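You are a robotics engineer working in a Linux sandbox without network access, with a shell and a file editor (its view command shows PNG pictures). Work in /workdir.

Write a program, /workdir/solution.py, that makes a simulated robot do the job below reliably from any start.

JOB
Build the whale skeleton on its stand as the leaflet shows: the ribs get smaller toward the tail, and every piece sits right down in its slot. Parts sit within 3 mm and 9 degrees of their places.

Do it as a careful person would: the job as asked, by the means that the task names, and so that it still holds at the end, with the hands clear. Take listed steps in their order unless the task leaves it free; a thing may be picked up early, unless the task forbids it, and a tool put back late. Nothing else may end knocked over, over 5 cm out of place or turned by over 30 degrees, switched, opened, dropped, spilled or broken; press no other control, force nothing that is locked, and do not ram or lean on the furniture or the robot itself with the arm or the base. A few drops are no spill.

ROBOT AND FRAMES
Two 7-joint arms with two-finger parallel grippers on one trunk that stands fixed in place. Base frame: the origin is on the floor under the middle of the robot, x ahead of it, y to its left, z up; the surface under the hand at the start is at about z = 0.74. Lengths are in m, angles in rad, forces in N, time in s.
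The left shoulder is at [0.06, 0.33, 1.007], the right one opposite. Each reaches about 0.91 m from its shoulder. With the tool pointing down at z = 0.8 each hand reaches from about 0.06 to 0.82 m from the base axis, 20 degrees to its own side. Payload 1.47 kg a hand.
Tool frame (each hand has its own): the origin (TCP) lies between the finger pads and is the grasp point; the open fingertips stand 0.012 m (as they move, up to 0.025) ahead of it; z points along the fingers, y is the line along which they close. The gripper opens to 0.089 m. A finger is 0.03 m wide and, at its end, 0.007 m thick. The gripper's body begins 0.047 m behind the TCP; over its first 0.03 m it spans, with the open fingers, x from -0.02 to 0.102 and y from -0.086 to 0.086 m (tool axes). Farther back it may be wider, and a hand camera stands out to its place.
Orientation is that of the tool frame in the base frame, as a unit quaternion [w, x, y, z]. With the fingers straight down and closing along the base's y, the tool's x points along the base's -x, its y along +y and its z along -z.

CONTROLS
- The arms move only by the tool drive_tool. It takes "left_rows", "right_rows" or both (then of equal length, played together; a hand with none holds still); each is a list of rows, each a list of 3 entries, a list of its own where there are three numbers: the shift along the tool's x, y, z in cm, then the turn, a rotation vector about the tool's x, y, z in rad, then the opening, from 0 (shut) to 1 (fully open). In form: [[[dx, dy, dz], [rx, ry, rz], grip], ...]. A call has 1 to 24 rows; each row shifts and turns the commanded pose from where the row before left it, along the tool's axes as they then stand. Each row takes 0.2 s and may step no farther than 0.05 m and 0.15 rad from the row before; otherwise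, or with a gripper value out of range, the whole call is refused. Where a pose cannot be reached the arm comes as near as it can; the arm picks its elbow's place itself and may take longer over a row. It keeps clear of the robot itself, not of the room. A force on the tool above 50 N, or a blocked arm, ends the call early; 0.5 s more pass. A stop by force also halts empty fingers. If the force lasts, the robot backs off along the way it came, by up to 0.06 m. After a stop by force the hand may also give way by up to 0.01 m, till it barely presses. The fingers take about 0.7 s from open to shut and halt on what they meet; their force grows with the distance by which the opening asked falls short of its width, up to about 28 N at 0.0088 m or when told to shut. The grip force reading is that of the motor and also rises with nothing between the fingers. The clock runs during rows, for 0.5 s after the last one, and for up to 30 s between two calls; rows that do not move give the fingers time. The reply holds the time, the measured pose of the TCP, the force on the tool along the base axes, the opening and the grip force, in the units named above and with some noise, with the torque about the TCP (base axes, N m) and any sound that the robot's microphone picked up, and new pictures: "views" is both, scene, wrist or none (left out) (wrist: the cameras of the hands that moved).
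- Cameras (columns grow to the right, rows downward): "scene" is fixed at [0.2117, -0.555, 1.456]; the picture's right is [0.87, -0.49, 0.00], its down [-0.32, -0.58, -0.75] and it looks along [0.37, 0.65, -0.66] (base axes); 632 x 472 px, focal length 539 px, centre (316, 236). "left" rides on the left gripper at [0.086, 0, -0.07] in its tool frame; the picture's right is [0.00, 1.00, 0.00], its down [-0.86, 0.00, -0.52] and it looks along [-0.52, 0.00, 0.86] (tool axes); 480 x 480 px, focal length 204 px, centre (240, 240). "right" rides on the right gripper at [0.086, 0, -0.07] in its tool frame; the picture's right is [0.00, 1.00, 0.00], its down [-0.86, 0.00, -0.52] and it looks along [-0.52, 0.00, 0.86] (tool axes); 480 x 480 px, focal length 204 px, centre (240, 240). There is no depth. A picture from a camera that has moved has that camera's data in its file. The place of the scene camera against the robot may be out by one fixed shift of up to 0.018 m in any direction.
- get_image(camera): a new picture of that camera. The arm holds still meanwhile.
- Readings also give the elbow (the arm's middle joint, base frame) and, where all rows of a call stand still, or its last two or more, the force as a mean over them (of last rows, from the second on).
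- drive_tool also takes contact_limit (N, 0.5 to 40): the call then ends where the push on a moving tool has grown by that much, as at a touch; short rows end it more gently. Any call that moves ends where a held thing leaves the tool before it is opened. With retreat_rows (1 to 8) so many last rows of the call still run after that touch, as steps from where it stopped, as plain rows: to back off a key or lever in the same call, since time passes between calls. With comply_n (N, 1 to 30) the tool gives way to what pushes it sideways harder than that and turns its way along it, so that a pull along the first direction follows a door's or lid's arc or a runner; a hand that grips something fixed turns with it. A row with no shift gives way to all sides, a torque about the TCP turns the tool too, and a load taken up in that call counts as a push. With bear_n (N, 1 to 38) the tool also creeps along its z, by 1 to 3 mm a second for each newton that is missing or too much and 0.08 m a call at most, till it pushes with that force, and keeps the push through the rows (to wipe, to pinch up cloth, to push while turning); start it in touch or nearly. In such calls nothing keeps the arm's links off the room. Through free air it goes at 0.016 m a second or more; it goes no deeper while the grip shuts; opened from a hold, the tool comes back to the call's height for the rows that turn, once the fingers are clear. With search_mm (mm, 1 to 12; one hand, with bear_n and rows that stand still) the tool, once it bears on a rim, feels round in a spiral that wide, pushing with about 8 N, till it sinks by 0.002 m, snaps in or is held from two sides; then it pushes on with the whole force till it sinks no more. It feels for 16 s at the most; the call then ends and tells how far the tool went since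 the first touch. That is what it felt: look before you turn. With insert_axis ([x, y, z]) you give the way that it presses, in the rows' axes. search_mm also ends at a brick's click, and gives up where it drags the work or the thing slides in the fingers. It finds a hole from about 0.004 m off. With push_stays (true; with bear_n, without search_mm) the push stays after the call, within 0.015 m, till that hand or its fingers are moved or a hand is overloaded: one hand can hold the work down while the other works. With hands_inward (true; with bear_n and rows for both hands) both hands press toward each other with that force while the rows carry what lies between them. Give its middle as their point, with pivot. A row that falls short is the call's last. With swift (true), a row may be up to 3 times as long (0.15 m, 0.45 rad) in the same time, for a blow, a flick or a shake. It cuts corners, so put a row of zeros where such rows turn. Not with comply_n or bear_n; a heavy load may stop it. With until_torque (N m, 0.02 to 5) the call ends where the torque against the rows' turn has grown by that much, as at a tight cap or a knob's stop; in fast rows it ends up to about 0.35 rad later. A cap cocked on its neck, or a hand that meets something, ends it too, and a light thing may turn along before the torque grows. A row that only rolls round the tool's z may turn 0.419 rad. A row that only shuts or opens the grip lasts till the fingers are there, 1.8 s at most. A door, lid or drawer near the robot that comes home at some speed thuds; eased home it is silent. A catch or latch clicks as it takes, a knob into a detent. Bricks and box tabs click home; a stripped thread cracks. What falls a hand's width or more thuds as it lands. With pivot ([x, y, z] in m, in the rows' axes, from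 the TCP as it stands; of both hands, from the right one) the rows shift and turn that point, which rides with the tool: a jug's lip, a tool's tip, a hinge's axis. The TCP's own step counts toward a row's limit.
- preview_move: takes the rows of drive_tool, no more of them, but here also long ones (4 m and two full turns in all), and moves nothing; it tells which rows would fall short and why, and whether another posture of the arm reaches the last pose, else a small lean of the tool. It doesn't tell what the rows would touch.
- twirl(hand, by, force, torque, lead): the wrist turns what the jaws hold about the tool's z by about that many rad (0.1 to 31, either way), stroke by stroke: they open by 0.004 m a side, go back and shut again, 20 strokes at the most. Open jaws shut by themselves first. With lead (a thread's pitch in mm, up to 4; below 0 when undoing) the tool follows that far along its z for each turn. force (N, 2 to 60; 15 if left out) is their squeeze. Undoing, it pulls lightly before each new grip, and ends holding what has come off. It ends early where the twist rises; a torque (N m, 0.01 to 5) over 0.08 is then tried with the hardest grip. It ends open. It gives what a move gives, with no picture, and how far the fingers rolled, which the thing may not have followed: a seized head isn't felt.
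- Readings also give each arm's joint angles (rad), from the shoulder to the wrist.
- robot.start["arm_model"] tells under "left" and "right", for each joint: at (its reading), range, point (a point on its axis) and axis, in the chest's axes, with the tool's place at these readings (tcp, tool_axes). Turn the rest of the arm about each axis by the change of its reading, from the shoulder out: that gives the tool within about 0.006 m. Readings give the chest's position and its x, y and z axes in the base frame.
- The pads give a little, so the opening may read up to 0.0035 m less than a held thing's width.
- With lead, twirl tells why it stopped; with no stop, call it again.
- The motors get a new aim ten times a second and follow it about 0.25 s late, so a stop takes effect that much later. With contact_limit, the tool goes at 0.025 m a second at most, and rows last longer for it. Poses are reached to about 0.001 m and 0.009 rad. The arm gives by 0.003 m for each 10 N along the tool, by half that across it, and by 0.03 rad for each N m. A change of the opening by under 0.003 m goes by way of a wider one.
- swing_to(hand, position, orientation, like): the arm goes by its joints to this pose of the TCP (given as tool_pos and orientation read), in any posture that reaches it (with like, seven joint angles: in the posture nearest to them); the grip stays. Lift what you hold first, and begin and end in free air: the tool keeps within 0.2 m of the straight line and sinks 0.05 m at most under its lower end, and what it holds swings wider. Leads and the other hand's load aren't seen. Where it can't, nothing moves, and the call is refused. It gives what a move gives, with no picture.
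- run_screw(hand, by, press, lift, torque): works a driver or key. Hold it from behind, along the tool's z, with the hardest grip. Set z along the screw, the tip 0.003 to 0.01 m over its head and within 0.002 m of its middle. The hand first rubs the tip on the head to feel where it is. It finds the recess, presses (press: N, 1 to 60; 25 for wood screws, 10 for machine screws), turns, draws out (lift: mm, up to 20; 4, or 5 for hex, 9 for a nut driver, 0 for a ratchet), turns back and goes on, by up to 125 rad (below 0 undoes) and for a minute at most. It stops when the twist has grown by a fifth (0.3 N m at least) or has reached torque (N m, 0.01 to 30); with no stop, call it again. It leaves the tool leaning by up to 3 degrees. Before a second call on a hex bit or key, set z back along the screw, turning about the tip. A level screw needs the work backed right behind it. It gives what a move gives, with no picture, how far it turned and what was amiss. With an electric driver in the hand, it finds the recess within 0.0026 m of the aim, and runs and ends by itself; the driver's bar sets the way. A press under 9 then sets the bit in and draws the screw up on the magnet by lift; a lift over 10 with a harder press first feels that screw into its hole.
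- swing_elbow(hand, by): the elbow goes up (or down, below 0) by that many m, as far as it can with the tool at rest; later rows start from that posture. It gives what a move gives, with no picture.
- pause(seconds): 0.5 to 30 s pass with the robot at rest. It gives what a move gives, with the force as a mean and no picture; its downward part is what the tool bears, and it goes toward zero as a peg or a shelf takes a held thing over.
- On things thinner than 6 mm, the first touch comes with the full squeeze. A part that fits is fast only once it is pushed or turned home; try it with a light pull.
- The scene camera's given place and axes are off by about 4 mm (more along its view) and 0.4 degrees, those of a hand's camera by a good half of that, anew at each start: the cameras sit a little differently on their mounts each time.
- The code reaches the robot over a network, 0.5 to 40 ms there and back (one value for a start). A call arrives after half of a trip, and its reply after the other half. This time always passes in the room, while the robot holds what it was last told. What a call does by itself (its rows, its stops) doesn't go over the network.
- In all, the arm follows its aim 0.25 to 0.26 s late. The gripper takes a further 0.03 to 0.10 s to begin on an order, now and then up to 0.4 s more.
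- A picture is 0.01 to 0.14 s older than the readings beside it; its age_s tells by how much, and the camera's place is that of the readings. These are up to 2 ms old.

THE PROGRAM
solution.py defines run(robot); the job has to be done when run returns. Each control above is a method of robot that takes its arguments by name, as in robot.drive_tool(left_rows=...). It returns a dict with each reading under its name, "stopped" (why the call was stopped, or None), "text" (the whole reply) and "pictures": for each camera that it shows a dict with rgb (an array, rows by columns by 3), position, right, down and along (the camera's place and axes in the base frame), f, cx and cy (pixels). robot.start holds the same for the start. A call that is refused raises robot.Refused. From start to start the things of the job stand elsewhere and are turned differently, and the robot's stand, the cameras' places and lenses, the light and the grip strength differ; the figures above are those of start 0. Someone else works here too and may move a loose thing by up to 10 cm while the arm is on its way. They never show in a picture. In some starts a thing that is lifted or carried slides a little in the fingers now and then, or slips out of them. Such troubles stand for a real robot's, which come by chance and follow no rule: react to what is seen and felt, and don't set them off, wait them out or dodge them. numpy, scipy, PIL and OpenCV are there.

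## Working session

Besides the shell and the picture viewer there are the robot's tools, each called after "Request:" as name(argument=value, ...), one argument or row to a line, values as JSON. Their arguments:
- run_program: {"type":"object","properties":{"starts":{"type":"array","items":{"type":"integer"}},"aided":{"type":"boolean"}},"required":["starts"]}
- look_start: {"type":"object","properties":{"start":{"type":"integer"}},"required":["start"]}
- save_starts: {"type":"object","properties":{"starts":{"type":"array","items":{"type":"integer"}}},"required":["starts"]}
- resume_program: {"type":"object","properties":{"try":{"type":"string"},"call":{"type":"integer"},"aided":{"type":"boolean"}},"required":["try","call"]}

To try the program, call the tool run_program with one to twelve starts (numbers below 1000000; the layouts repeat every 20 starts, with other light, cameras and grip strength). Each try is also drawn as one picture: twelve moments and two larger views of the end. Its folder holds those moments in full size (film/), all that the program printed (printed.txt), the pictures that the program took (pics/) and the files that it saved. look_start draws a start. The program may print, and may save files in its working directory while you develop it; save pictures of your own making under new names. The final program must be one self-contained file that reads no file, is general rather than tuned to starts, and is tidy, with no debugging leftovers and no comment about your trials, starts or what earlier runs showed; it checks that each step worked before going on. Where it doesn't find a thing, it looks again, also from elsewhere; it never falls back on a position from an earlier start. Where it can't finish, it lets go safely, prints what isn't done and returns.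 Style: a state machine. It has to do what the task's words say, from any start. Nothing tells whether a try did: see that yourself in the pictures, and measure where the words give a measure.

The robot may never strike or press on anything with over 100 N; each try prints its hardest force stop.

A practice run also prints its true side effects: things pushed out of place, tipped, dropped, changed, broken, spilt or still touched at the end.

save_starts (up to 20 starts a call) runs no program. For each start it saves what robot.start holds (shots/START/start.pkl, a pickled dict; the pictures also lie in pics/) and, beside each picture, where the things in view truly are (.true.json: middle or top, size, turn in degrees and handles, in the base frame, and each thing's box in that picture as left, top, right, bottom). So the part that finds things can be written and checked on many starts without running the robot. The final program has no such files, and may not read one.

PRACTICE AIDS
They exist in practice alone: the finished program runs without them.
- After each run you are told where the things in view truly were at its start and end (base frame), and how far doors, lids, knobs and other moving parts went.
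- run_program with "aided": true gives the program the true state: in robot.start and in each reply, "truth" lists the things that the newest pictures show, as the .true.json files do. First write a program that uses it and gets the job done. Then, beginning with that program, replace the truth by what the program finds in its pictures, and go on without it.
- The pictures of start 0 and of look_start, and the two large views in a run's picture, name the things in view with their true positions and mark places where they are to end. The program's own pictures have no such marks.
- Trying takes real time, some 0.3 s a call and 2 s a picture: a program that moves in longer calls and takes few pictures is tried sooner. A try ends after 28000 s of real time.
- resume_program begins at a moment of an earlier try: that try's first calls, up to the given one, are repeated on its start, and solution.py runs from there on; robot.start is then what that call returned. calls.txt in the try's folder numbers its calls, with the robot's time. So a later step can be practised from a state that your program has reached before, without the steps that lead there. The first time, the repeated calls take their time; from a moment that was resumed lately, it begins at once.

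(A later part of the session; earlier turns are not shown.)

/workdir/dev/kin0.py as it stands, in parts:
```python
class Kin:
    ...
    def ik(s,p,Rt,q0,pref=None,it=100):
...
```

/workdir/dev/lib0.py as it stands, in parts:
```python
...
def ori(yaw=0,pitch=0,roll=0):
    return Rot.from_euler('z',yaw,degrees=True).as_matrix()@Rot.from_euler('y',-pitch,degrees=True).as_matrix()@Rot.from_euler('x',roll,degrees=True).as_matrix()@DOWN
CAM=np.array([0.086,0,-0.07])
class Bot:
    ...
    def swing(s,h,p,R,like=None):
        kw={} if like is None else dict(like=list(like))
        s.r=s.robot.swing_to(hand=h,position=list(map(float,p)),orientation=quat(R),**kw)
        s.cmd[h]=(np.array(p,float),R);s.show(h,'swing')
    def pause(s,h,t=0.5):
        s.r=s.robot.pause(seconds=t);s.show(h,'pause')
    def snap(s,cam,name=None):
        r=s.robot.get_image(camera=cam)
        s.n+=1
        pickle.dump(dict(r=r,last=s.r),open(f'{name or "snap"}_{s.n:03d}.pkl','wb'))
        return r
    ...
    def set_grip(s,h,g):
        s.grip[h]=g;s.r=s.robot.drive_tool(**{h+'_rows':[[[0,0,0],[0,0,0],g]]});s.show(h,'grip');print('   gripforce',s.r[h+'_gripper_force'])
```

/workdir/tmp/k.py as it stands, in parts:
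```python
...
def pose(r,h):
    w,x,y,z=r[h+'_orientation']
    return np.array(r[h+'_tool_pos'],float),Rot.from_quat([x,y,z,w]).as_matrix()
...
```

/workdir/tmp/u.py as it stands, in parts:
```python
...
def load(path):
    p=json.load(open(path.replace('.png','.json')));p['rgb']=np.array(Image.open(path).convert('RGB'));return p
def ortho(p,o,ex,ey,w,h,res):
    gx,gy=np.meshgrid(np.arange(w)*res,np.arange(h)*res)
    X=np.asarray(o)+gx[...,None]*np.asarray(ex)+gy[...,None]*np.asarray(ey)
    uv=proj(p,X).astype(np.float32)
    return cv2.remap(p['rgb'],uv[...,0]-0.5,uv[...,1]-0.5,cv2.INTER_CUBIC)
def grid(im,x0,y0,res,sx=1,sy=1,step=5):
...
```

Request:
run_program(
  starts=[4],
)

```text
start 4: the program ran to its end; ended at 198 s after 186 calls; force stops 0; side effects: none; picture: runs/006_start4/film.png
truly, at the start (base frame, m): stand leg middle [0.64, 0.17, 0.807], turned -90.0 degrees; stand leg middle [0.64, 0.095, 0.807], turned -90.0 degrees; whale spine middle [0.7, 0.015, 0.771], turned -90.0 degrees; flipper piece middle [0.64, -0.08, 0.787], turned -90.0 degrees; large rib middle [0.44, 0.35, 0.797], turned -90.0 degrees; large rib middle [0.52, 0.26, 0.797], turned -90.0 degrees; large rib middle [0.6, 0.35, 0.797], turned -90.0 degrees; medium rib middle [0.52, 0.355, 0.789], turned -90.0 degrees; medium rib middle [0.6, 0.255, 0.789], turned -90.0 degrees; small rib middle [0.44, 0.255, 0.781], turned -90.0 degrees; small rib middle [0.68, 0.31, 0.781], turned -90.0 degrees; wide tail bone middle [0.43, 0.16, 0.772], turned -90.0 degrees; wide tail bone middle [0.43, 0.01, 0.772], turned -90.0 degrees; wide tail bone middle [0.43, -0.065, 0.772], turned -90.0 degrees; narrow tail bone middle [0.43, 0.085, 0.768], turned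 -90.0 degrees; narrow tail bone middle [0.43, -0.135, 0.768], turned -90.0 degrees
truly, at the end (base frame, m): stand leg middle [0.64, 0.17, 0.807], turned -90.0 degrees; stand leg middle [0.64, 0.095, 0.807], turned -90.0 degrees; whale spine middle [0.7, 0.015, 0.771], turned -90.0 degrees; flipper piece middle [0.64, -0.08, 0.787], turned -90.0 degrees; large rib middle [0.44, 0.35, 0.797], turned -90.0 degrees; large rib middle [0.52, 0.26, 0.797], turned -90.0 degrees; large rib middle [0.6, 0.35, 0.797], turned -90.0 degrees; medium rib middle [0.52, 0.355, 0.789], turned -90.0 degrees; medium rib middle [0.6, 0.255, 0.789], turned -90.0 degrees; small rib middle [0.44, 0.255, 0.781], turned -90.0 degrees; small rib middle [0.68, 0.31, 0.781], turned -90.0 degrees; wide tail bone middle [0.43, 0.16, 0.772], turned -90.0 degrees; wide tail bone middle [0.43, 0.01, 0.772], turned -90.0 degrees; wide tail bone middle [0.43, -0.065, 0.772], turned -90.0 degrees; narrow tail bone middle [0.43, 0.085, 0.768], turned -90.0 degrees; narrow tail bone middle [0.43, -0.135, 0.768], turned -90.0 degrees
F [-0.3, 0.0, -0.3] w 0.0887 q [ 0.45  0.27 -0.02  1.8   0.    1.07  0.43] 
swing left t 187.7 p [0.5512 0.1    0.93  ] err [-0.3  0.   0. ] deg [ 0.11  0.11 -0.23] F [0.2, 0.3, 0.2] w 0.0887 q [ 0.45  0.27 -0.02  1.8   0.    1.07  0.43] 
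swing left t 188.4 p [0.552  0.0999 0.9298] err [ 0.2 -0.1 -0.2] deg [ 0.11  0.11 -0.23] F [-1.2, 0.2, -0.2] w 0.0887 q [ 0.45  0.28 -0.02  1.8   0.    1.07  0.43] 
swing left t 189.2 p [0.552  0.0999 0.9299] err [-0.1 -0.1 -0.1] deg [ 0.11  0.11 -0.23] F [-0.1, -0.8, -0.4] w 0.0887 q [ 0.45  0.28 -0.02  1.8   0.    1.07  0.43] 
go left t 189.9 p [0.5502 0.0997 0.9299] err [ 0.2 -0.3 -0.1] deg [ 0.11  0.11 -0.23] F [0.6, 0.0, 0.4] w 0.0887 q [ 0.46  0.27 -0.02  1.81  0.    1.07  0.43] 
go left t 190.6 p [0.5502 0.0996 0.9274] err [ 0.2 -0.4 -0.6] deg [ 0.11  0.23 -0.23] F [0.2, -0.4, 0.6] w 0.0887 q [ 0.46  0.27 -0.02  1.81  0.    1.06  0.43] 
go left t 191.3 p [0.5501 0.0999 0.9261] err [ 0.1 -0.1  0.1] deg [ 0.11  0.23 -0.23] F [0.1, -0.5, -0.5] w 0.0887 q [ 0.46  0.28 -0.02  1.81  0.    1.06  0.43] 
go left t 192.0 p [0.5503 0.1    0.9236] err [ 0.3  0.  -0.4] deg [ 0.11  0.23 -0.23] F [0.2, -0.3, 0.3] w 0.0887 q [ 0.46  0.28 -0.02  1.81  0.    1.05  0.43] 
go left t 192.7 p [0.5506 0.1    0.9213] err [ 0.6  0.  -0.7] deg [ 0.11  0.23 -0.23] F [-0.9, 0.7, 0.1] w 0.0887 q [ 0.45  0.28 -0.02  1.82  0.    1.04  0.43] 
go left t 193.4 p [0.5507 0.0997 0.9201] err [ 0.7 -0.3  0.1] deg [ 0.11  0.11 -0.23] F [0.5, 0.1, -0.2] w 0.0887 q [ 0.45  0.28 -0.02  1.82  0.    1.04  0.43] 
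go left t 194.1 p [0.5499 0.0995 0.9177] err [-0.1 -0.5 -0.3] deg [ 0.11  0.11 -0.23] F [0.2, -0.2, 0.9] w 0.0887 q [ 0.46  0.28 -0.02  1.83  0.    1.03  0.43] 
go left t 194.8 p [0.5503 0.0997 0.9163] err [ 0.3 -0.3  0.3] deg [ 0.11  0.11 -0.23] F [0.0, -0.2, 0.2] w 0.0887 q [ 0.45  0.29 -0.02  1.83  0.    1.03  0.43] 
go left t 195.5 p [0.5503 0.0997 0.9139] err [ 0.3 -0.3 -0.1] deg [ 0.11  0.11 -0.23] F [-0.4, -0.3, -0.3] w 0.0887 q [ 0.45  0.29 -0.02  1.83  0.    1.03  0.43] 
go left t 196.2 p [0.5502 0.1    0.9113] err [ 0.2  0.  -0.7] deg [ 0.11  0.11 -0.23] F [-0.1, 0.8, 0.0] w 0.0887 q [ 0.45  0.29 -0.02  1.83  0.    1.02  0.43] 
go left t 196.9 p [0.5499 0.1    0.909 ] err [-0.1  0.  -1. ] deg [ 0.11  0.11 -0.23] F [-0.3, 0.7, -0.3] w 0.0887 q [ 0.45  0.29 -0.02  1.84  0.    1.01  0.43] 
go left t 197.7 p [0.551 0.1   0.907] err [ 1.  0. -1.] deg [ 0.11  0.11 -0.23] F [-0.4, -1.0, 0.4] w 0.0887 q [ 0.45  0.3  -0.02  1.84  0.    1.01  0.43]
```

```bash
cd /workdir/tmp; python3 - <<'E'
from k import *
L=pickle.load(open('../runs/006_start4/log.pkl','rb'))
P=np.array([0.55,0.1,0.93])
for i,(tag,(p1,R1),r) in enumerate(L[:-12]):
    p,R=pose(r,'left')
    if tag.startswith('tiny') and not(i<24 or 31<=i<46): continue
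    print(tag,' '.join(f'{v:.1f}' for v in (p1-P)*1000),'| e',' '.join(f'{v:.1f}' for v in (p-p1)*1000),'|',' '.join(f'{v*1000:.0f}' for v in np.array(r['left_joint angles'])-L[0][2]['left_joint angles']) if 'tiny' in tag else '')
E
```

```text
swing 0.0 0.0 0.0 | e 0.4 -0.7 0.3 | 
tiny0 0.2 0.0 0.0 | e 0.3 0.1 -0.5 | 0 1 -2 1 0 -2 -2
tiny0 0.4 0.0 0.0 | e 0.1 0.0 -0.4 | 0 1 -2 0 0 -2 -2
tiny0 0.6 0.0 0.0 | e -0.1 0.0 -0.5 | 0 1 -2 0 0 -2 -2
tiny0 0.8 0.0 0.0 | e -0.3 0.0 -0.5 | 0 1 -2 0 0 -2 -2
tiny0 1.0 0.0 0.0 | e -0.5 0.0 -0.5 | 0 1 -2 0 0 -2 -2
tiny0 1.2 0.0 0.0 | e 0.2 0.0 -0.3 | 0 5 -2 -4 0 0 -3
tiny0 1.4 0.0 0.0 | e -0.1 0.0 -0.3 | 0 3 -2 -4 0 0 -3
tiny0 1.6 0.0 0.0 | e -0.3 0.0 -0.2 | 0 3 -2 -4 0 0 -3
tiny0 1.8 0.0 0.0 | e -0.5 -0.1 -0.3 | 0 3 -2 -4 0 0 -3
tiny0 2.0 0.0 0.0 | e 0.2 0.3 -0.4 | -2 7 -2 -7 0 2 -3
tiny0 2.2 0.0 0.0 | e -0.4 0.1 -0.1 | 0 5 -2 -6 0 2 -3
tiny0 2.4 0.0 0.0 | e -0.5 0.1 -0.1 | 0 5 -2 -6 0 2 -3
tiny0 2.6 0.0 0.0 | e -0.7 0.1 -0.1 | 0 5 -2 -6 0 2 -3
tiny0 2.8 0.0 0.0 | e 0.1 -0.1 -0.3 | -2 8 -2 -11 0 2 -5
tiny0 3.0 0.0 0.0 | e -0.1 -0.1 -0.1 | -2 8 -2 -11 0 2 -5
tiny0 2.8 0.0 0.0 | e 0.1 -0.1 -0.1 | -2 8 -2 -11 0 2 -5
tiny0 2.6 0.0 0.0 | e -0.7 0.2 -0.1 | 0 5 -2 -6 0 0 -3
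tiny0 2.4 0.0 0.0 | e -0.5 0.2 -0.2 | 0 5 -2 -6 0 2 -3
tiny0 2.2 0.0 0.0 | e -0.3 0.2 -0.3 | 0 5 -2 -6 0 2 -3
tiny0 2.0 0.0 0.0 | e -0.1 0.2 -0.2 | 0 5 -2 -6 0 2 -3
tiny0 1.8 0.0 0.0 | e 0.1 0.2 -0.2 | 0 5 -2 -6 0 2 -3
tiny0 1.6 0.0 0.0 | e -0.7 -0.1 0.0 | 0 3 -2 -2 0 0 -2
tiny0 1.4 0.0 0.0 | e -0.4 -0.1 0.0 | 0 3 -2 -2 0 0 -2
tiny1 0.0 0.2 0.0 | e -0.1 0.6 0.0 | 0 -2 -2 3 0 -2 -3
tiny1 0.0 0.4 0.0 | e -0.1 0.4 0.0 | 0 -2 -2 3 0 -2 -3
tiny1 0.0 0.6 0.0 | e -0.1 0.2 0.0 | 0 -2 -2 3 0 -2 -3
tiny1 0.0 0.8 0.0 | e -0.1 -0.0 0.0 | 0 -2 -2 3 0 -2 -3
tiny1 0.0 1.0 0.0 | e -0.1 -0.2 0.0 | 0 -2 -2 3 0 -2 -3
tiny1 0.0 1.2 0.0 | e -0.1 -0.4 0.0 | 0 -2 -2 3 0 -2 -3
tiny1 0.0 1.4 0.0 | e -0.1 -0.6 0.0 | 0 -2 -2 3 0 -2 -3
tiny1 0.0 1.6 0.0 | e -0.1 -0.8 0.0 | 0 -2 -2 3 0 -2 -3
tiny1 0.0 1.8 0.0 | e -0.1 -1.0 0.0 | 0 -2 -2 3 0 -2 -3
tiny1 0.0 2.0 0.0 | e -0.3 -0.0 -0.4 | -2 -4 -2 7 0 -2 -5
tiny1 0.0 2.2 0.0 | e -0.3 -0.3 -0.2 | -2 -4 -2 5 0 -2 -5
tiny1 0.0 2.4 0.0 | e -0.2 0.5 0.1 | -3 -4 -2 8 0 -3 -7
tiny1 0.0 2.6 0.0 | e -1.3 -0.0 0.0 | -2 -7 -2 12 0 -3 -7
tiny1 0.0 2.8 0.0 | e -0.8 -0.1 -0.1 | -3 -6 -2 10 0 -3 -7
tiny1 0.0 3.0 0.0 | e 0.3 1.1 1.1 | -5 -6 -4 7 0 0 -9
down0.04 0.0 0.0 -20.0 | e -1.3 -0.1 0.4 | 
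up0.04 0.0 0.0 0.0 | e -0.5 -1.0 1.0 | 
down0.04 0.0 0.0 -20.0 | e 0.7 -0.9 2.4 | 
up0.04 0.0 0.0 0.0 | e 0.4 -0.8 1.4 | 
down0.04 0.0 0.0 -20.0 | e 0.8 -1.5 1.7 | 
up0.04 0.0 0.0 0.0 | e 0.0 -0.4 1.6 | 
down0.04 0.0 0.0 -20.0 | e 0.1 -0.7 1.6 | 
up0.04 0.0 0.0 0.0 | e 0.7 -0.5 0.6 | 
down0.04 0.0 0.0 -20.0 | e 0.8 -0.1 1.1 | 
up0.04 0.0 0.0 0.0 | e -0.1 -1.0 0.0 | 
down0.04 0.0 0.0 -20.0 | e -0.3 -1.0 1.4 | 
up0.04 0.0 0.0 0.0 | e -0.2 -0.7 1.4 | 
down0.01 0.0 0.0 -20.0 | e -0.1 0.3 1.2 | 
up0.01 0.0 0.0 0.0 | e 0.1 0.8 0.2 | 
down0.01 0.0 0.0 -20.0 | e 0.1 0.3 -0.6 | 
up0.01 0.0 0.0 0.0 | e 0.9 -0.7 -0.2 | 
down0.01 0.0 0.0 -20.0 | e -0.7 -0.6 -1.1 | 
up0.01 0.0 0.0 0.0 | e -0.6 0.5 -0.3 | 
down0.01 0.0 0.0 -20.0 | e 0.6 0.5 -0.6 | 
up0.01 0.0 0.0 0.0 | e -0.7 1.0 -0.1 | 
down0.01 0.0 0.0 -20.0 | e -1.2 0.2 -0.5 | 
up0.01 0.0 0.0 0.0 | e -0.6 -0.7 0.3 | 
down0.01 0.0 0.0 -20.0 | e -0.6 0.4 -0.3 | 
up0.01 0.0 0.0 0.0 | e -0.5 0.6 -0.1 | 
down0.004 0.0 0.0 -20.0 | e -0.2 -0.3 -1.0 | 
up0.004 0.0 0.0 0.0 | e 0.6 -0.2 -0.1 | 
down0.004 0.0 0.0 -20.0 | e 0.2 -0.6 0.5 | 
up0.004 0.0 0.0 0.0 | e 0.4 -0.7 0.1 | 
down0.004 0.0 0.0 -20.0 | e 0.3 -0.9 -0.1 | 
up0.004 0.0 0.0 0.0 | e -0.1 0.0 -0.7 | 
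down0.004 0.0 0.0 -20.0 | e 0.3 -0.1 -0.3 | 
up0.004 0.0 0.0 0.0 | e 0.8 0.1 -0.7 | 
down0.004 0.0 0.0 -20.0 | e 0.1 -0.4 0.1 | 
up0.004 0.0 0.0 0.0 | e -0.1 0.7 0.1 | 
down0.004 0.0 0.0 -20.0 | e -0.2 0.9 0.0 | 
up0.004 0.0 0.0 0.0 | e 0.9 -0.1 0.0 | 
down0.002 0.0 0.0 -20.0 | e -0.1 -0.2 -0.8 | 
up0.002 0.0 0.0 0.0 | e 0.1 -0.2 0.4 | 
down0.002 0.0 0.0 -20.0 | e 0.1 -0.5 0.7 | 
up0.002 0.0 0.0 0.0 | e -0.4 -0.4 -0.1 | 
down0.002 0.0 0.0 -20.0 | e 0.0 0.0 0.2 | 
up0.002 0.0 0.0 0.0 | e -0.5 0.4 -0.1 | 
down0.002 0.0 0.0 -20.0 | e -0.2 0.5 0.2 | 
up0.002 0.0 0.0 0.0 | e -0.3 0.1 0.0 | 
down0.002 0.0 0.0 -20.0 | e 0.1 0.0 -0.6 | 
up0.002 0.0 0.0 0.0 | e -0.3 -0.3 -0.1 | 
down0.002 0.0 0.0 -20.0 | e -0.2 -0.5 0.6 | 
up0.002 0.0 0.0 0.0 | e 0.5 0.4 0.5 | 
downCL 0.0 0.0 -20.0 | e -0.7 0.3 -0.4 | 
upCL 0.0 0.0 0.0 | e 0.2 -0.1 -0.7 | 
downCL 0.0 0.0 -20.0 | e -0.5 0.0 0.0 | 
upCL 0.0 0.0 0.0 | e -0.1 0.0 0.0 | 
downCL 0.0 0.0 -20.0 | e -0.6 0.1 -0.1 | 
upCL 0.0 0.0 0.0 | e 0.9 -0.1 -0.5 | 
downCL 0.0 0.0 -20.0 | e 0.4 0.1 -0.5 | 
upCL 0.0 0.0 0.0 | e 0.2 0.1 -0.1 | 
downCO 0.0 0.0 -20.0 | e 0.4 0.4 -0.4 | 
upCO 0.0 0.0 0.0 | e 0.3 0.3 -0.1 | 
downCO 0.0 0.0 -20.0 | e 0.5 0.1 -0.8 | 
upCO 0.0 0.0 0.0 | e 0.4 0.4 -0.7 | 
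downCO 0.0 0.0 -20.0 | e -0.6 0.3 -0.9 | 
upCO 0.0 0.0 0.0 | e -0.2 0.4 -0.3 | 
downCO 0.0 0.0 -20.0 | e 0.2 0.3 -0.9 | 
upCO 0.0 0.0 0.0 | e 0.0 0.4 -0.6 | 
swdown 0.0 0.0 -20.0 | e -0.2 0.1 -0.1 | 
swup 0.0 0.0 0.0 | e -0.1 0.0 -0.8 | 
swdown 0.0 0.0 -20.0 | e 0.6 -0.1 -0.1 | 
swup 0.0 0.0 0.0 | e 0.0 0.0 -0.8 | 
swdown 0.0 0.0 -20.0 | e 0.7 -0.1 0.0 | 
swup 0.0 0.0 0.0 | e 0.1 0.2 -0.1 | 
swdown 0.0 0.0 -20.0 | e -0.1 0.2 -1.0 | 
swup 0.0 0.0 0.0 | e 0.5 -0.5 -0.8 | 
swdown 0.0 0.0 -20.0 | e -0.2 0.0 -0.1 | 
swup 0.0 0.0 0.0 | e 0.3 0.0 0.2 | 
swtiny 0.0 0.0 0.0 | e 0.2 0.0 -0.2 | 18 0 -19 1 5 -2 -5
swtiny 0.3 0.0 0.0 | e -0.1 0.0 -0.3 | 18 0 -19 1 5 -2 -5
swtiny 0.6 0.0 0.0 | e -0.4 0.0 -0.2 | 18 0 -19 1 5 -2 -5
swtiny 0.9 0.0 0.0 | e 0.4 0.1 0.0 | 16 3 -19 -4 5 0 -7
swtiny 1.2 0.0 0.0 | e 0.0 0.0 0.0 | 16 3 -19 -4 5 0 -7
swtiny 1.5 0.0 0.0 | e -0.3 0.0 0.0 | 16 3 -19 -4 5 0 -7
swtiny 1.8 0.0 0.0 | e 0.2 -0.1 -0.2 | 16 7 -21 -7 5 2 -9
swtiny 2.1 0.0 0.0 | e -0.1 -0.1 -0.1 | 16 7 -21 -7 5 2 -7
```

```bash
cd /workdir; cat >> dev/lib0.py <<'E'
    def nat(b,h,p,R):
        K=Kin(b.robot.start,h)
        sy=0.33 if h=='left' else -0.33
        a=np.arctan2(p[1]-sy,p[0]-0.06)*(-1 if h=='left' else 1)
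        best=None
        for q7 in (0,-1.5,1.5):
            q0=np.array([a,0,0,1.8,0,1.3,q7]);q,e=K.ik(np.array(p),R,q0,q0)
            if best is None or e<best[1]-1e-4: best=(q,e)
        b.swing(h,p,R,like=best[0])
    def view(b,h,cam,R,name):
        b.nat(h,np.array(cam)-R@CAM,R);b.pause(h);b.snap(h,name+'_'+h)
E
cat dev/lib0.py dev/kin0.py - > solution.py <<'E'
def run(robot):
    b=Bot(robot)
    M=np.array([0.55,0.05,0])
    b.nat('right',[0.4,-0.4,1.05],ori(180))
    for h in ('left','right'):
        for yaw,pitch,c in ((180,0,(0.04,0,1.0)),(180,-15,(0.0,0.06,0.97)),(180,10,(0.07,-0.06,0.97)),(270,0,(0,0.08,0.98)),(270,15,(0,0.16,0.98)),(90,0,(0,-0.08,0.98)),(90,-15,(0,0,1.0)),(135,0,(0.05,-0.05,1.08)),(225,0,(0.05,0.05,1.12)),(0,0,(-0.06,0,1.0))):
            try: b.view(h,M+c,ori(yaw,pitch),'cal')
            except robot.Refused as e: print('refused',e)
        if h=='left':
            for c,yaw,pitch in (((0.02,0.08,0.93),0,20),((0.02,0.12,0.93),0,30),((-0.05,0.26,0.93),180,15),((0.03,0.26,0.93),180,15),((0.11,0.26,0.93),180,15),((-0.04,0.07,0.88),180,15),((0.1,0.15,0.93),0,10)):
                try: b.view(h,M+c,ori(yaw,pitch),'rack')
                except robot.Refused as e: print('refused',e)
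            b.nat('left',[0.4,0.45,1.05],ori(180))
    b.nat('right',[0.45,-0.2,1.0],ori(180))
    for x in (-0.08,0.035,0.14):
        b.view('right',M+[x+0.01,-0.32,0.87],ori(180,-10),'flat')
        b.view('right',M+[x+0.07,-0.32,0.86],ori(180,10),'flat')
        b.view('right',M+[x,-0.37,0.86],ori(90,0),'flat')
    # the gripper from two sides
    b.nat('right',[0.45,-0.25,1.05],ori(180))
    S=np.array([0.5,0.0,0.93])
    Rs=Rot.from_euler('x',-90,degrees=True).as_matrix()@ori(180)
    for k,R in enumerate((Rs,Rs@Rot.from_euler('z',90,degrees=True).as_matrix(),Rs@Rot.from_euler('z',-90,degrees=True).as_matrix())):
        b.nat('left',S,R)
        for g in ((0.06,) if k==0 else (0.06,0.15,0.7,1.0)):
            b.set_grip('left',g)
            if g==0.06: b.view('right',S+[0.02,0.0,0.19],ori(180),'grip')
            else: b.snap('right','grip_right')
        b.nat('right',[0.45,-0.25,1.1],ori(180))
E
```

```text
(no output)
```

Request:
run_program(
  starts=[4],
  aided=true,
)

```text
start 4: the program ran to its end; ended at 163 s after 140 calls; force stops 0; side effects: none; picture: runs/007_start4/film.png
truly, at the start (base frame, m): stand leg middle [0.64, 0.17, 0.807], turned -90.0 degrees; stand leg middle [0.64, 0.095, 0.807], turned -90.0 degrees; whale spine middle [0.7, 0.015, 0.771], turned -90.0 degrees; flipper piece middle [0.64, -0.08, 0.787], turned -90.0 degrees; large rib middle [0.44, 0.35, 0.797], turned -90.0 degrees; large rib middle [0.52, 0.26, 0.797], turned -90.0 degrees; large rib middle [0.6, 0.35, 0.797], turned -90.0 degrees; medium rib middle [0.52, 0.355, 0.789], turned -90.0 degrees; medium rib middle [0.6, 0.255, 0.789], turned -90.0 degrees; small rib middle [0.44, 0.255, 0.781], turned -90.0 degrees; small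 rib middle [0.68, 0.31, 0.781], turned -90.0 degrees; wide tail bone middle [0.43, 0.16, 0.772], turned -90.0 degrees; wide tail bone middle [0.43, 0.01, 0.772], turned -90.0 degrees; wide tail bone middle [0.43, -0.065, 0.772], turned -90.0 degrees; narrow tail bone middle [0.43, 0.085, 0.768], turned -90.0 degrees; narrow tail bone middle [0.43, -0.135, 0.768], turned -90.0 degrees
truly, at the end (base frame, m): stand leg middle [0.64, 0.17, 0.807], turned -90.0 degrees; stand leg middle [0.64, 0.095, 0.807], turned -90.0 degrees; whale spine middle [0.7, 0.015, 0.771], turned -90.0 degrees; flipper piece middle [0.64, -0.08, 0.787], turned -90.0 degrees; large rib middle [0.44, 0.35, 0.797], turned -90.0 degrees; large rib middle [0.52, 0.26, 0.797], turned -90.0 degrees; large rib middle [0.6, 0.35, 0.797], turned -90.0 degrees; medium rib middle [0.52, 0.355, 0.789], turned -90.0 degrees; medium rib middle [0.6, 0.255, 0.789], turned -90.0 degrees; small rib middle [0.44, 0.255, 0.781], turned -90.0 degrees; small rib middle [0.68, 0.31, 0.781], turned -90.0 degrees; wide tail bone middle [0.43, 0.16, 0.772], turned -90.0 degrees; wide tail bone middle [0.43, 0.01, 0.772], turned -90.0 degrees; wide tail bone middle [0.43, -0.065, 0.772], turned -90.0 degrees; narrow tail bone middle [0.43, 0.085, 0.768], turned -90.0 degrees; narrow tail bone middle [0.43, -0.135, 0.768], turned -90.0 degrees
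 -0.  ] F [-0.4, 0.3, -0.4] w 0.0055 q [ 0.21  0.43 -0.    2.18  1.75  1.47 -2.62] 
   gripforce 0.1
swing right t 144.9 p [0.4339 0.0017 1.0496] err [-0.1  1.7 -0.4] deg [-0.34  0.    0.  ] F [-0.4, 0.1, 0.6] w 0.0889 q [ 0.57  0.07  0.16  1.72 -0.02  1.35  0.74] 
pause right t 145.9 p [0.4337 0.0005 1.0496] err [-0.3  0.5 -0.4] deg [-0.23  0.   -0.11] F [-0.2, 0.7, -0.3] w 0.0889 q [ 0.57  0.07  0.16  1.72 -0.01  1.35  0.74] 
grip left t 146.8 p [ 0.5002 -0.0001  0.9302] err [ 0.2 -0.1  0.2] deg [ 0.23 -0.   -0.  ] F [0.6, 0.2, 0.7] w 0.0139 q [ 0.21  0.43 -0.    2.18  1.75  1.47 -2.62] 
   gripforce 0.1
grip left t 147.9 p [ 0.5002 -0.0001  0.9302] err [ 0.2 -0.1  0.2] deg [ 0.23 -0.   -0.  ] F [0.6, -0.4, -0.3] w 0.0619 q [ 0.21  0.43 -0.    2.18  1.75  1.47 -2.62] 
   gripforce 0.1
grip left t 148.9 p [ 0.5003 -0.0001  0.9302] err [ 0.3 -0.1  0.2] deg [ 0.23 -0.   -0.  ] F [0.5, -0.3, -0.6] w 0.0888 q [ 0.21  0.43 -0.    2.18  1.75  1.47 -2.62] 
   gripforce 0.1
swing right t 150.2 p [ 0.4496 -0.2506  1.0998] err [-0.4 -0.6 -0.2] deg [0. 0. 0.] F [-0.2, 1.0, -0.3] w 0.0889 q [ 0.2  -0.27  0.    1.94  0.    1.47  0.2 ] 
swing left t 154.5 p [ 0.4996 -0.0001  0.9301] err [-0.4 -0.1  0.1] deg [-0.23 -0.23 -0.  ] F [-0.4, 0.1, -0.1] w 0.0888 q [0.18 0.43 0.03 2.18 1.74 1.46 0.52] 
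grip left t 156.0 p [ 0.4996 -0.0001  0.9302] err [-0.4 -0.1  0.2] deg [ 0.23 -0.23  0.  ] F [-0.6, 0.0, 0.0] w 0.0054 q [0.18 0.43 0.03 2.18 1.74 1.45 0.52] 
   gripforce 0.1
swing right t 158.2 p [ 0.434  -0.0016  1.0498] err [-0.  -1.6 -0.2] deg [-0.   -0.11  0.11] F [-0.6, 0.6, 0.3] w 0.0889 q [ 0.59  0.06  0.14  1.73 -0.01  1.35  0.73] 
pause right t 159.2 p [ 0.4343 -0.0017  1.0502] err [ 0.3 -1.7  0.2] deg [0.   0.   0.11] F [-0.3, 0.3, 0.0] w 0.0889 q [ 0.59  0.06  0.13  1.73 -0.01  1.35  0.73] 
grip left t 159.9 p [0.4998 0.     0.9301] err [-0.2  0.   0.1] deg [ 0.23 -0.23  0.  ] F [-0.1, 0.7, 0.1] w 0.0131 q [0.18 0.43 0.03 2.18 1.74 1.45 0.52] 
   gripforce 0.0
grip left t 161.0 p [0.4998 0.     0.9301] err [-0.2  0.   0.1] deg [ 0.23 -0.23  0.  ] F [-0.8, -0.2, -0.4] w 0.062 q [0.18 0.43 0.03 2.18 1.74 1.45 0.52] 
   gripforce 0.1
grip left t 161.9 p [0.4998 0.     0.9301] err [-0.2  0.   0.1] deg [ 0.23 -0.11 -0.11] F [-0.3, 1.2, 0.0] w 0.0888 q [0.18 0.43 0.03 2.18 1.74 1.45 0.52] 
   gripforce 0.2
swing right t 163.4 p [ 0.4498 -0.2517  1.1002] err [-0.2 -1.7  0.2] deg [ 0.11 -0.11  0.  ] F [-0.2, 0.0, 0.0] w 0.0889 q [ 0.2  -0.27 -0.    1.94  0.    1.47  0.2 ]
```

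```bash
cd /workdir; grep refused runs/007_start4/printed.txt; cd tmp; cat >> u.py <<'E'
import glob
def pk(pattern):
    out=[]
    for f in sorted(glob.glob(pattern),key=lambda f:f[-7:]):
        d=pickle.load(open(f,'rb'));h=list(d['r']['pictures'])[0];p=d['r']['pictures'][h];p['hand']=h;p['last']=d['last'];p['file']=f;out.append(p)
    return out
def sheet(ims,n,path):
    ims=list(ims)
    while len(ims)%n: ims.append(ims[0]*0)
    Image.fromarray(np.vstack([np.hstack(ims[i:i+n]) for i in range(0,len(ims),n)])).save(path)
E
python3 - <<'E'
from u import *
from k import pose
G=pk('../runs/007_start4/grip*.pkl')
ims=[]
for i in (0,1,2,3,4):
    p=G[i];t,R=pose(p['last'],'left')
    ex=np.array([1.,0,0]);ez=np.array([0,-1.,0])
    off=-2.6+(15 if i else 8)
    o=t+(-75*ex-110*ez+np.array([0,0,off]))/1000
    ims.append(grid(ortho(p,o,ex,ez,600,560,0.25/1000),-75,-110,0.25,step=10))
ims.append(cv2.resize(G[0]['rgb'],(600,560)))
sheet(ims,3,'a.png')
E
```

```text
refused it found no way there; nothing moved
```

View /workdir/tmp/a.png

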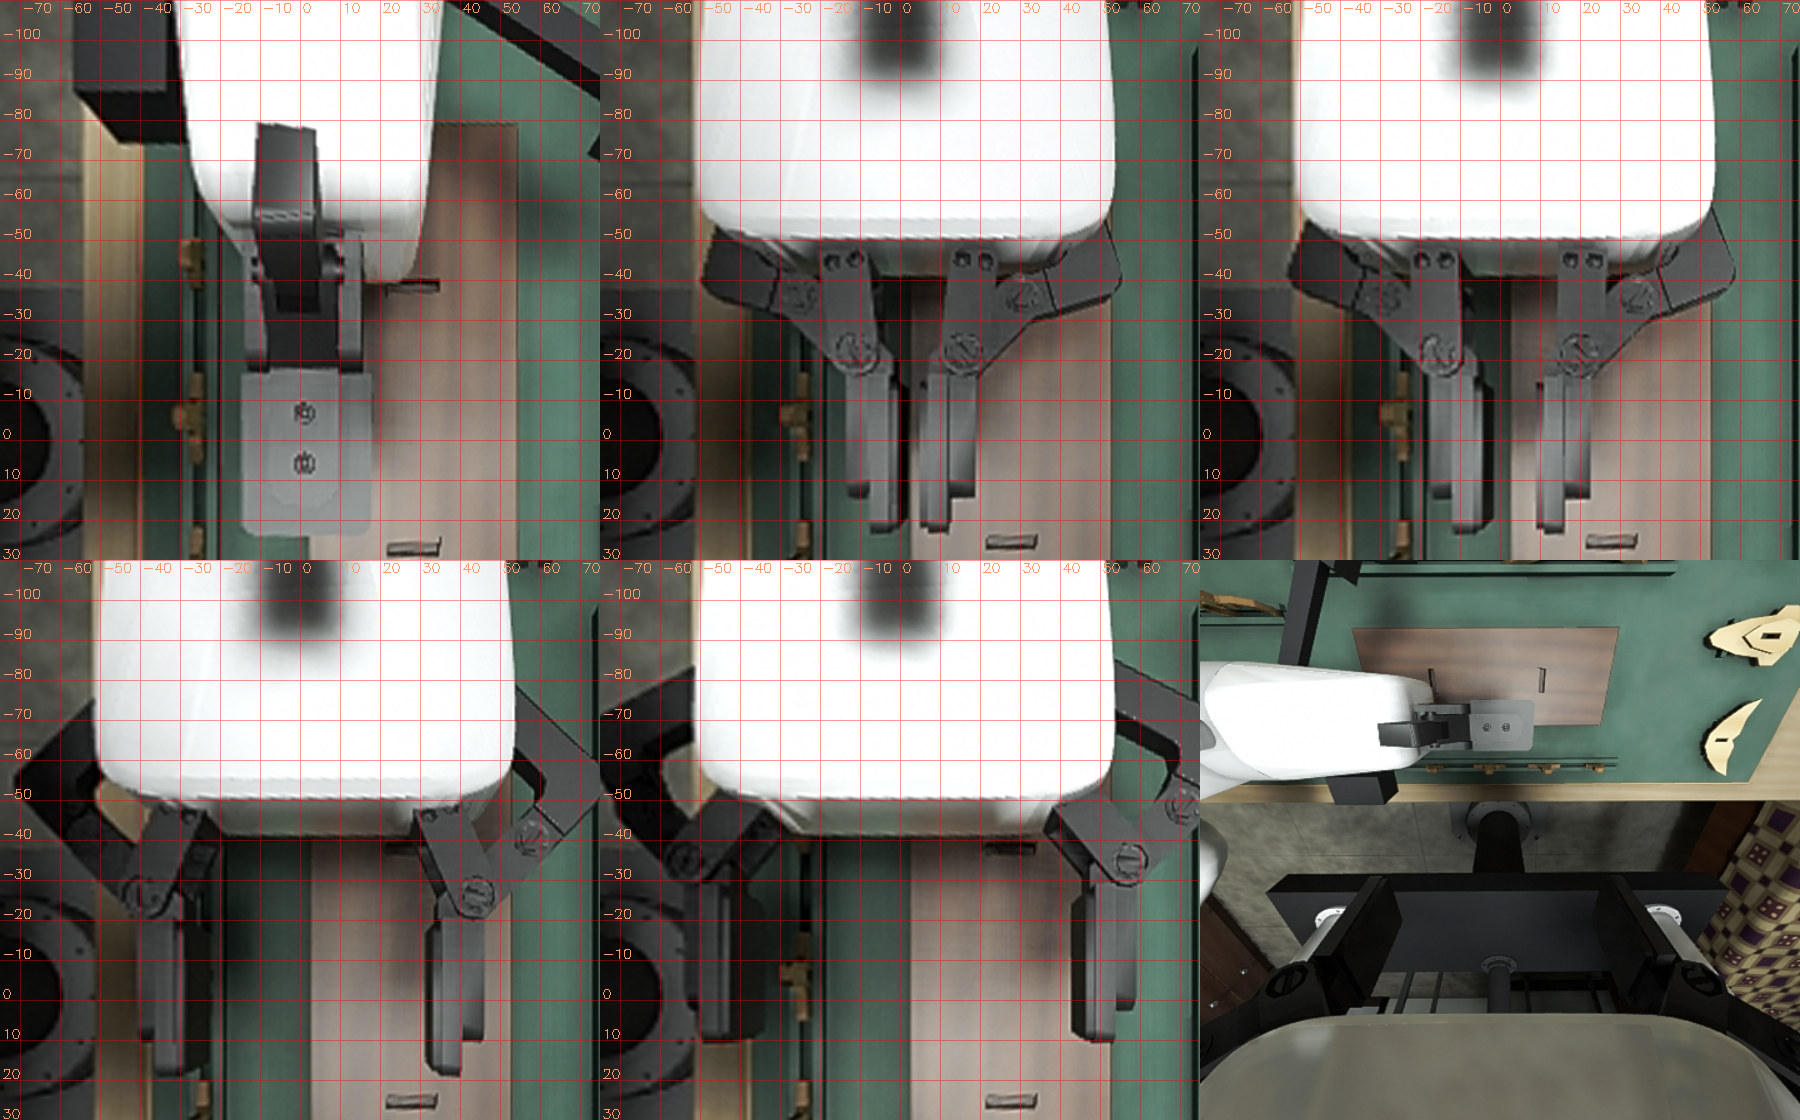

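```bash
cd /workdir/tmp; python3 - <<'E'
from u import *
M=np.array([0.55,0.05,0])
F=pk('../runs/007_start4/flat*.pkl')
sheet([p['rgb'][:400] for p in F],3,'b.png')
R=pk('../runs/007_start4/rack*.pkl')
sheet([p['rgb'][:400] for p in R],4,'c.png')
C=pk('../runs/007_start4/cal*.pkl')
sheet([cv2.resize(p['rgb'][:400],None,fx=.75,fy=.75,interpolation=cv2.INTER_AREA) for p in C],5,'a.png')
E
```

```text
(no output)
```

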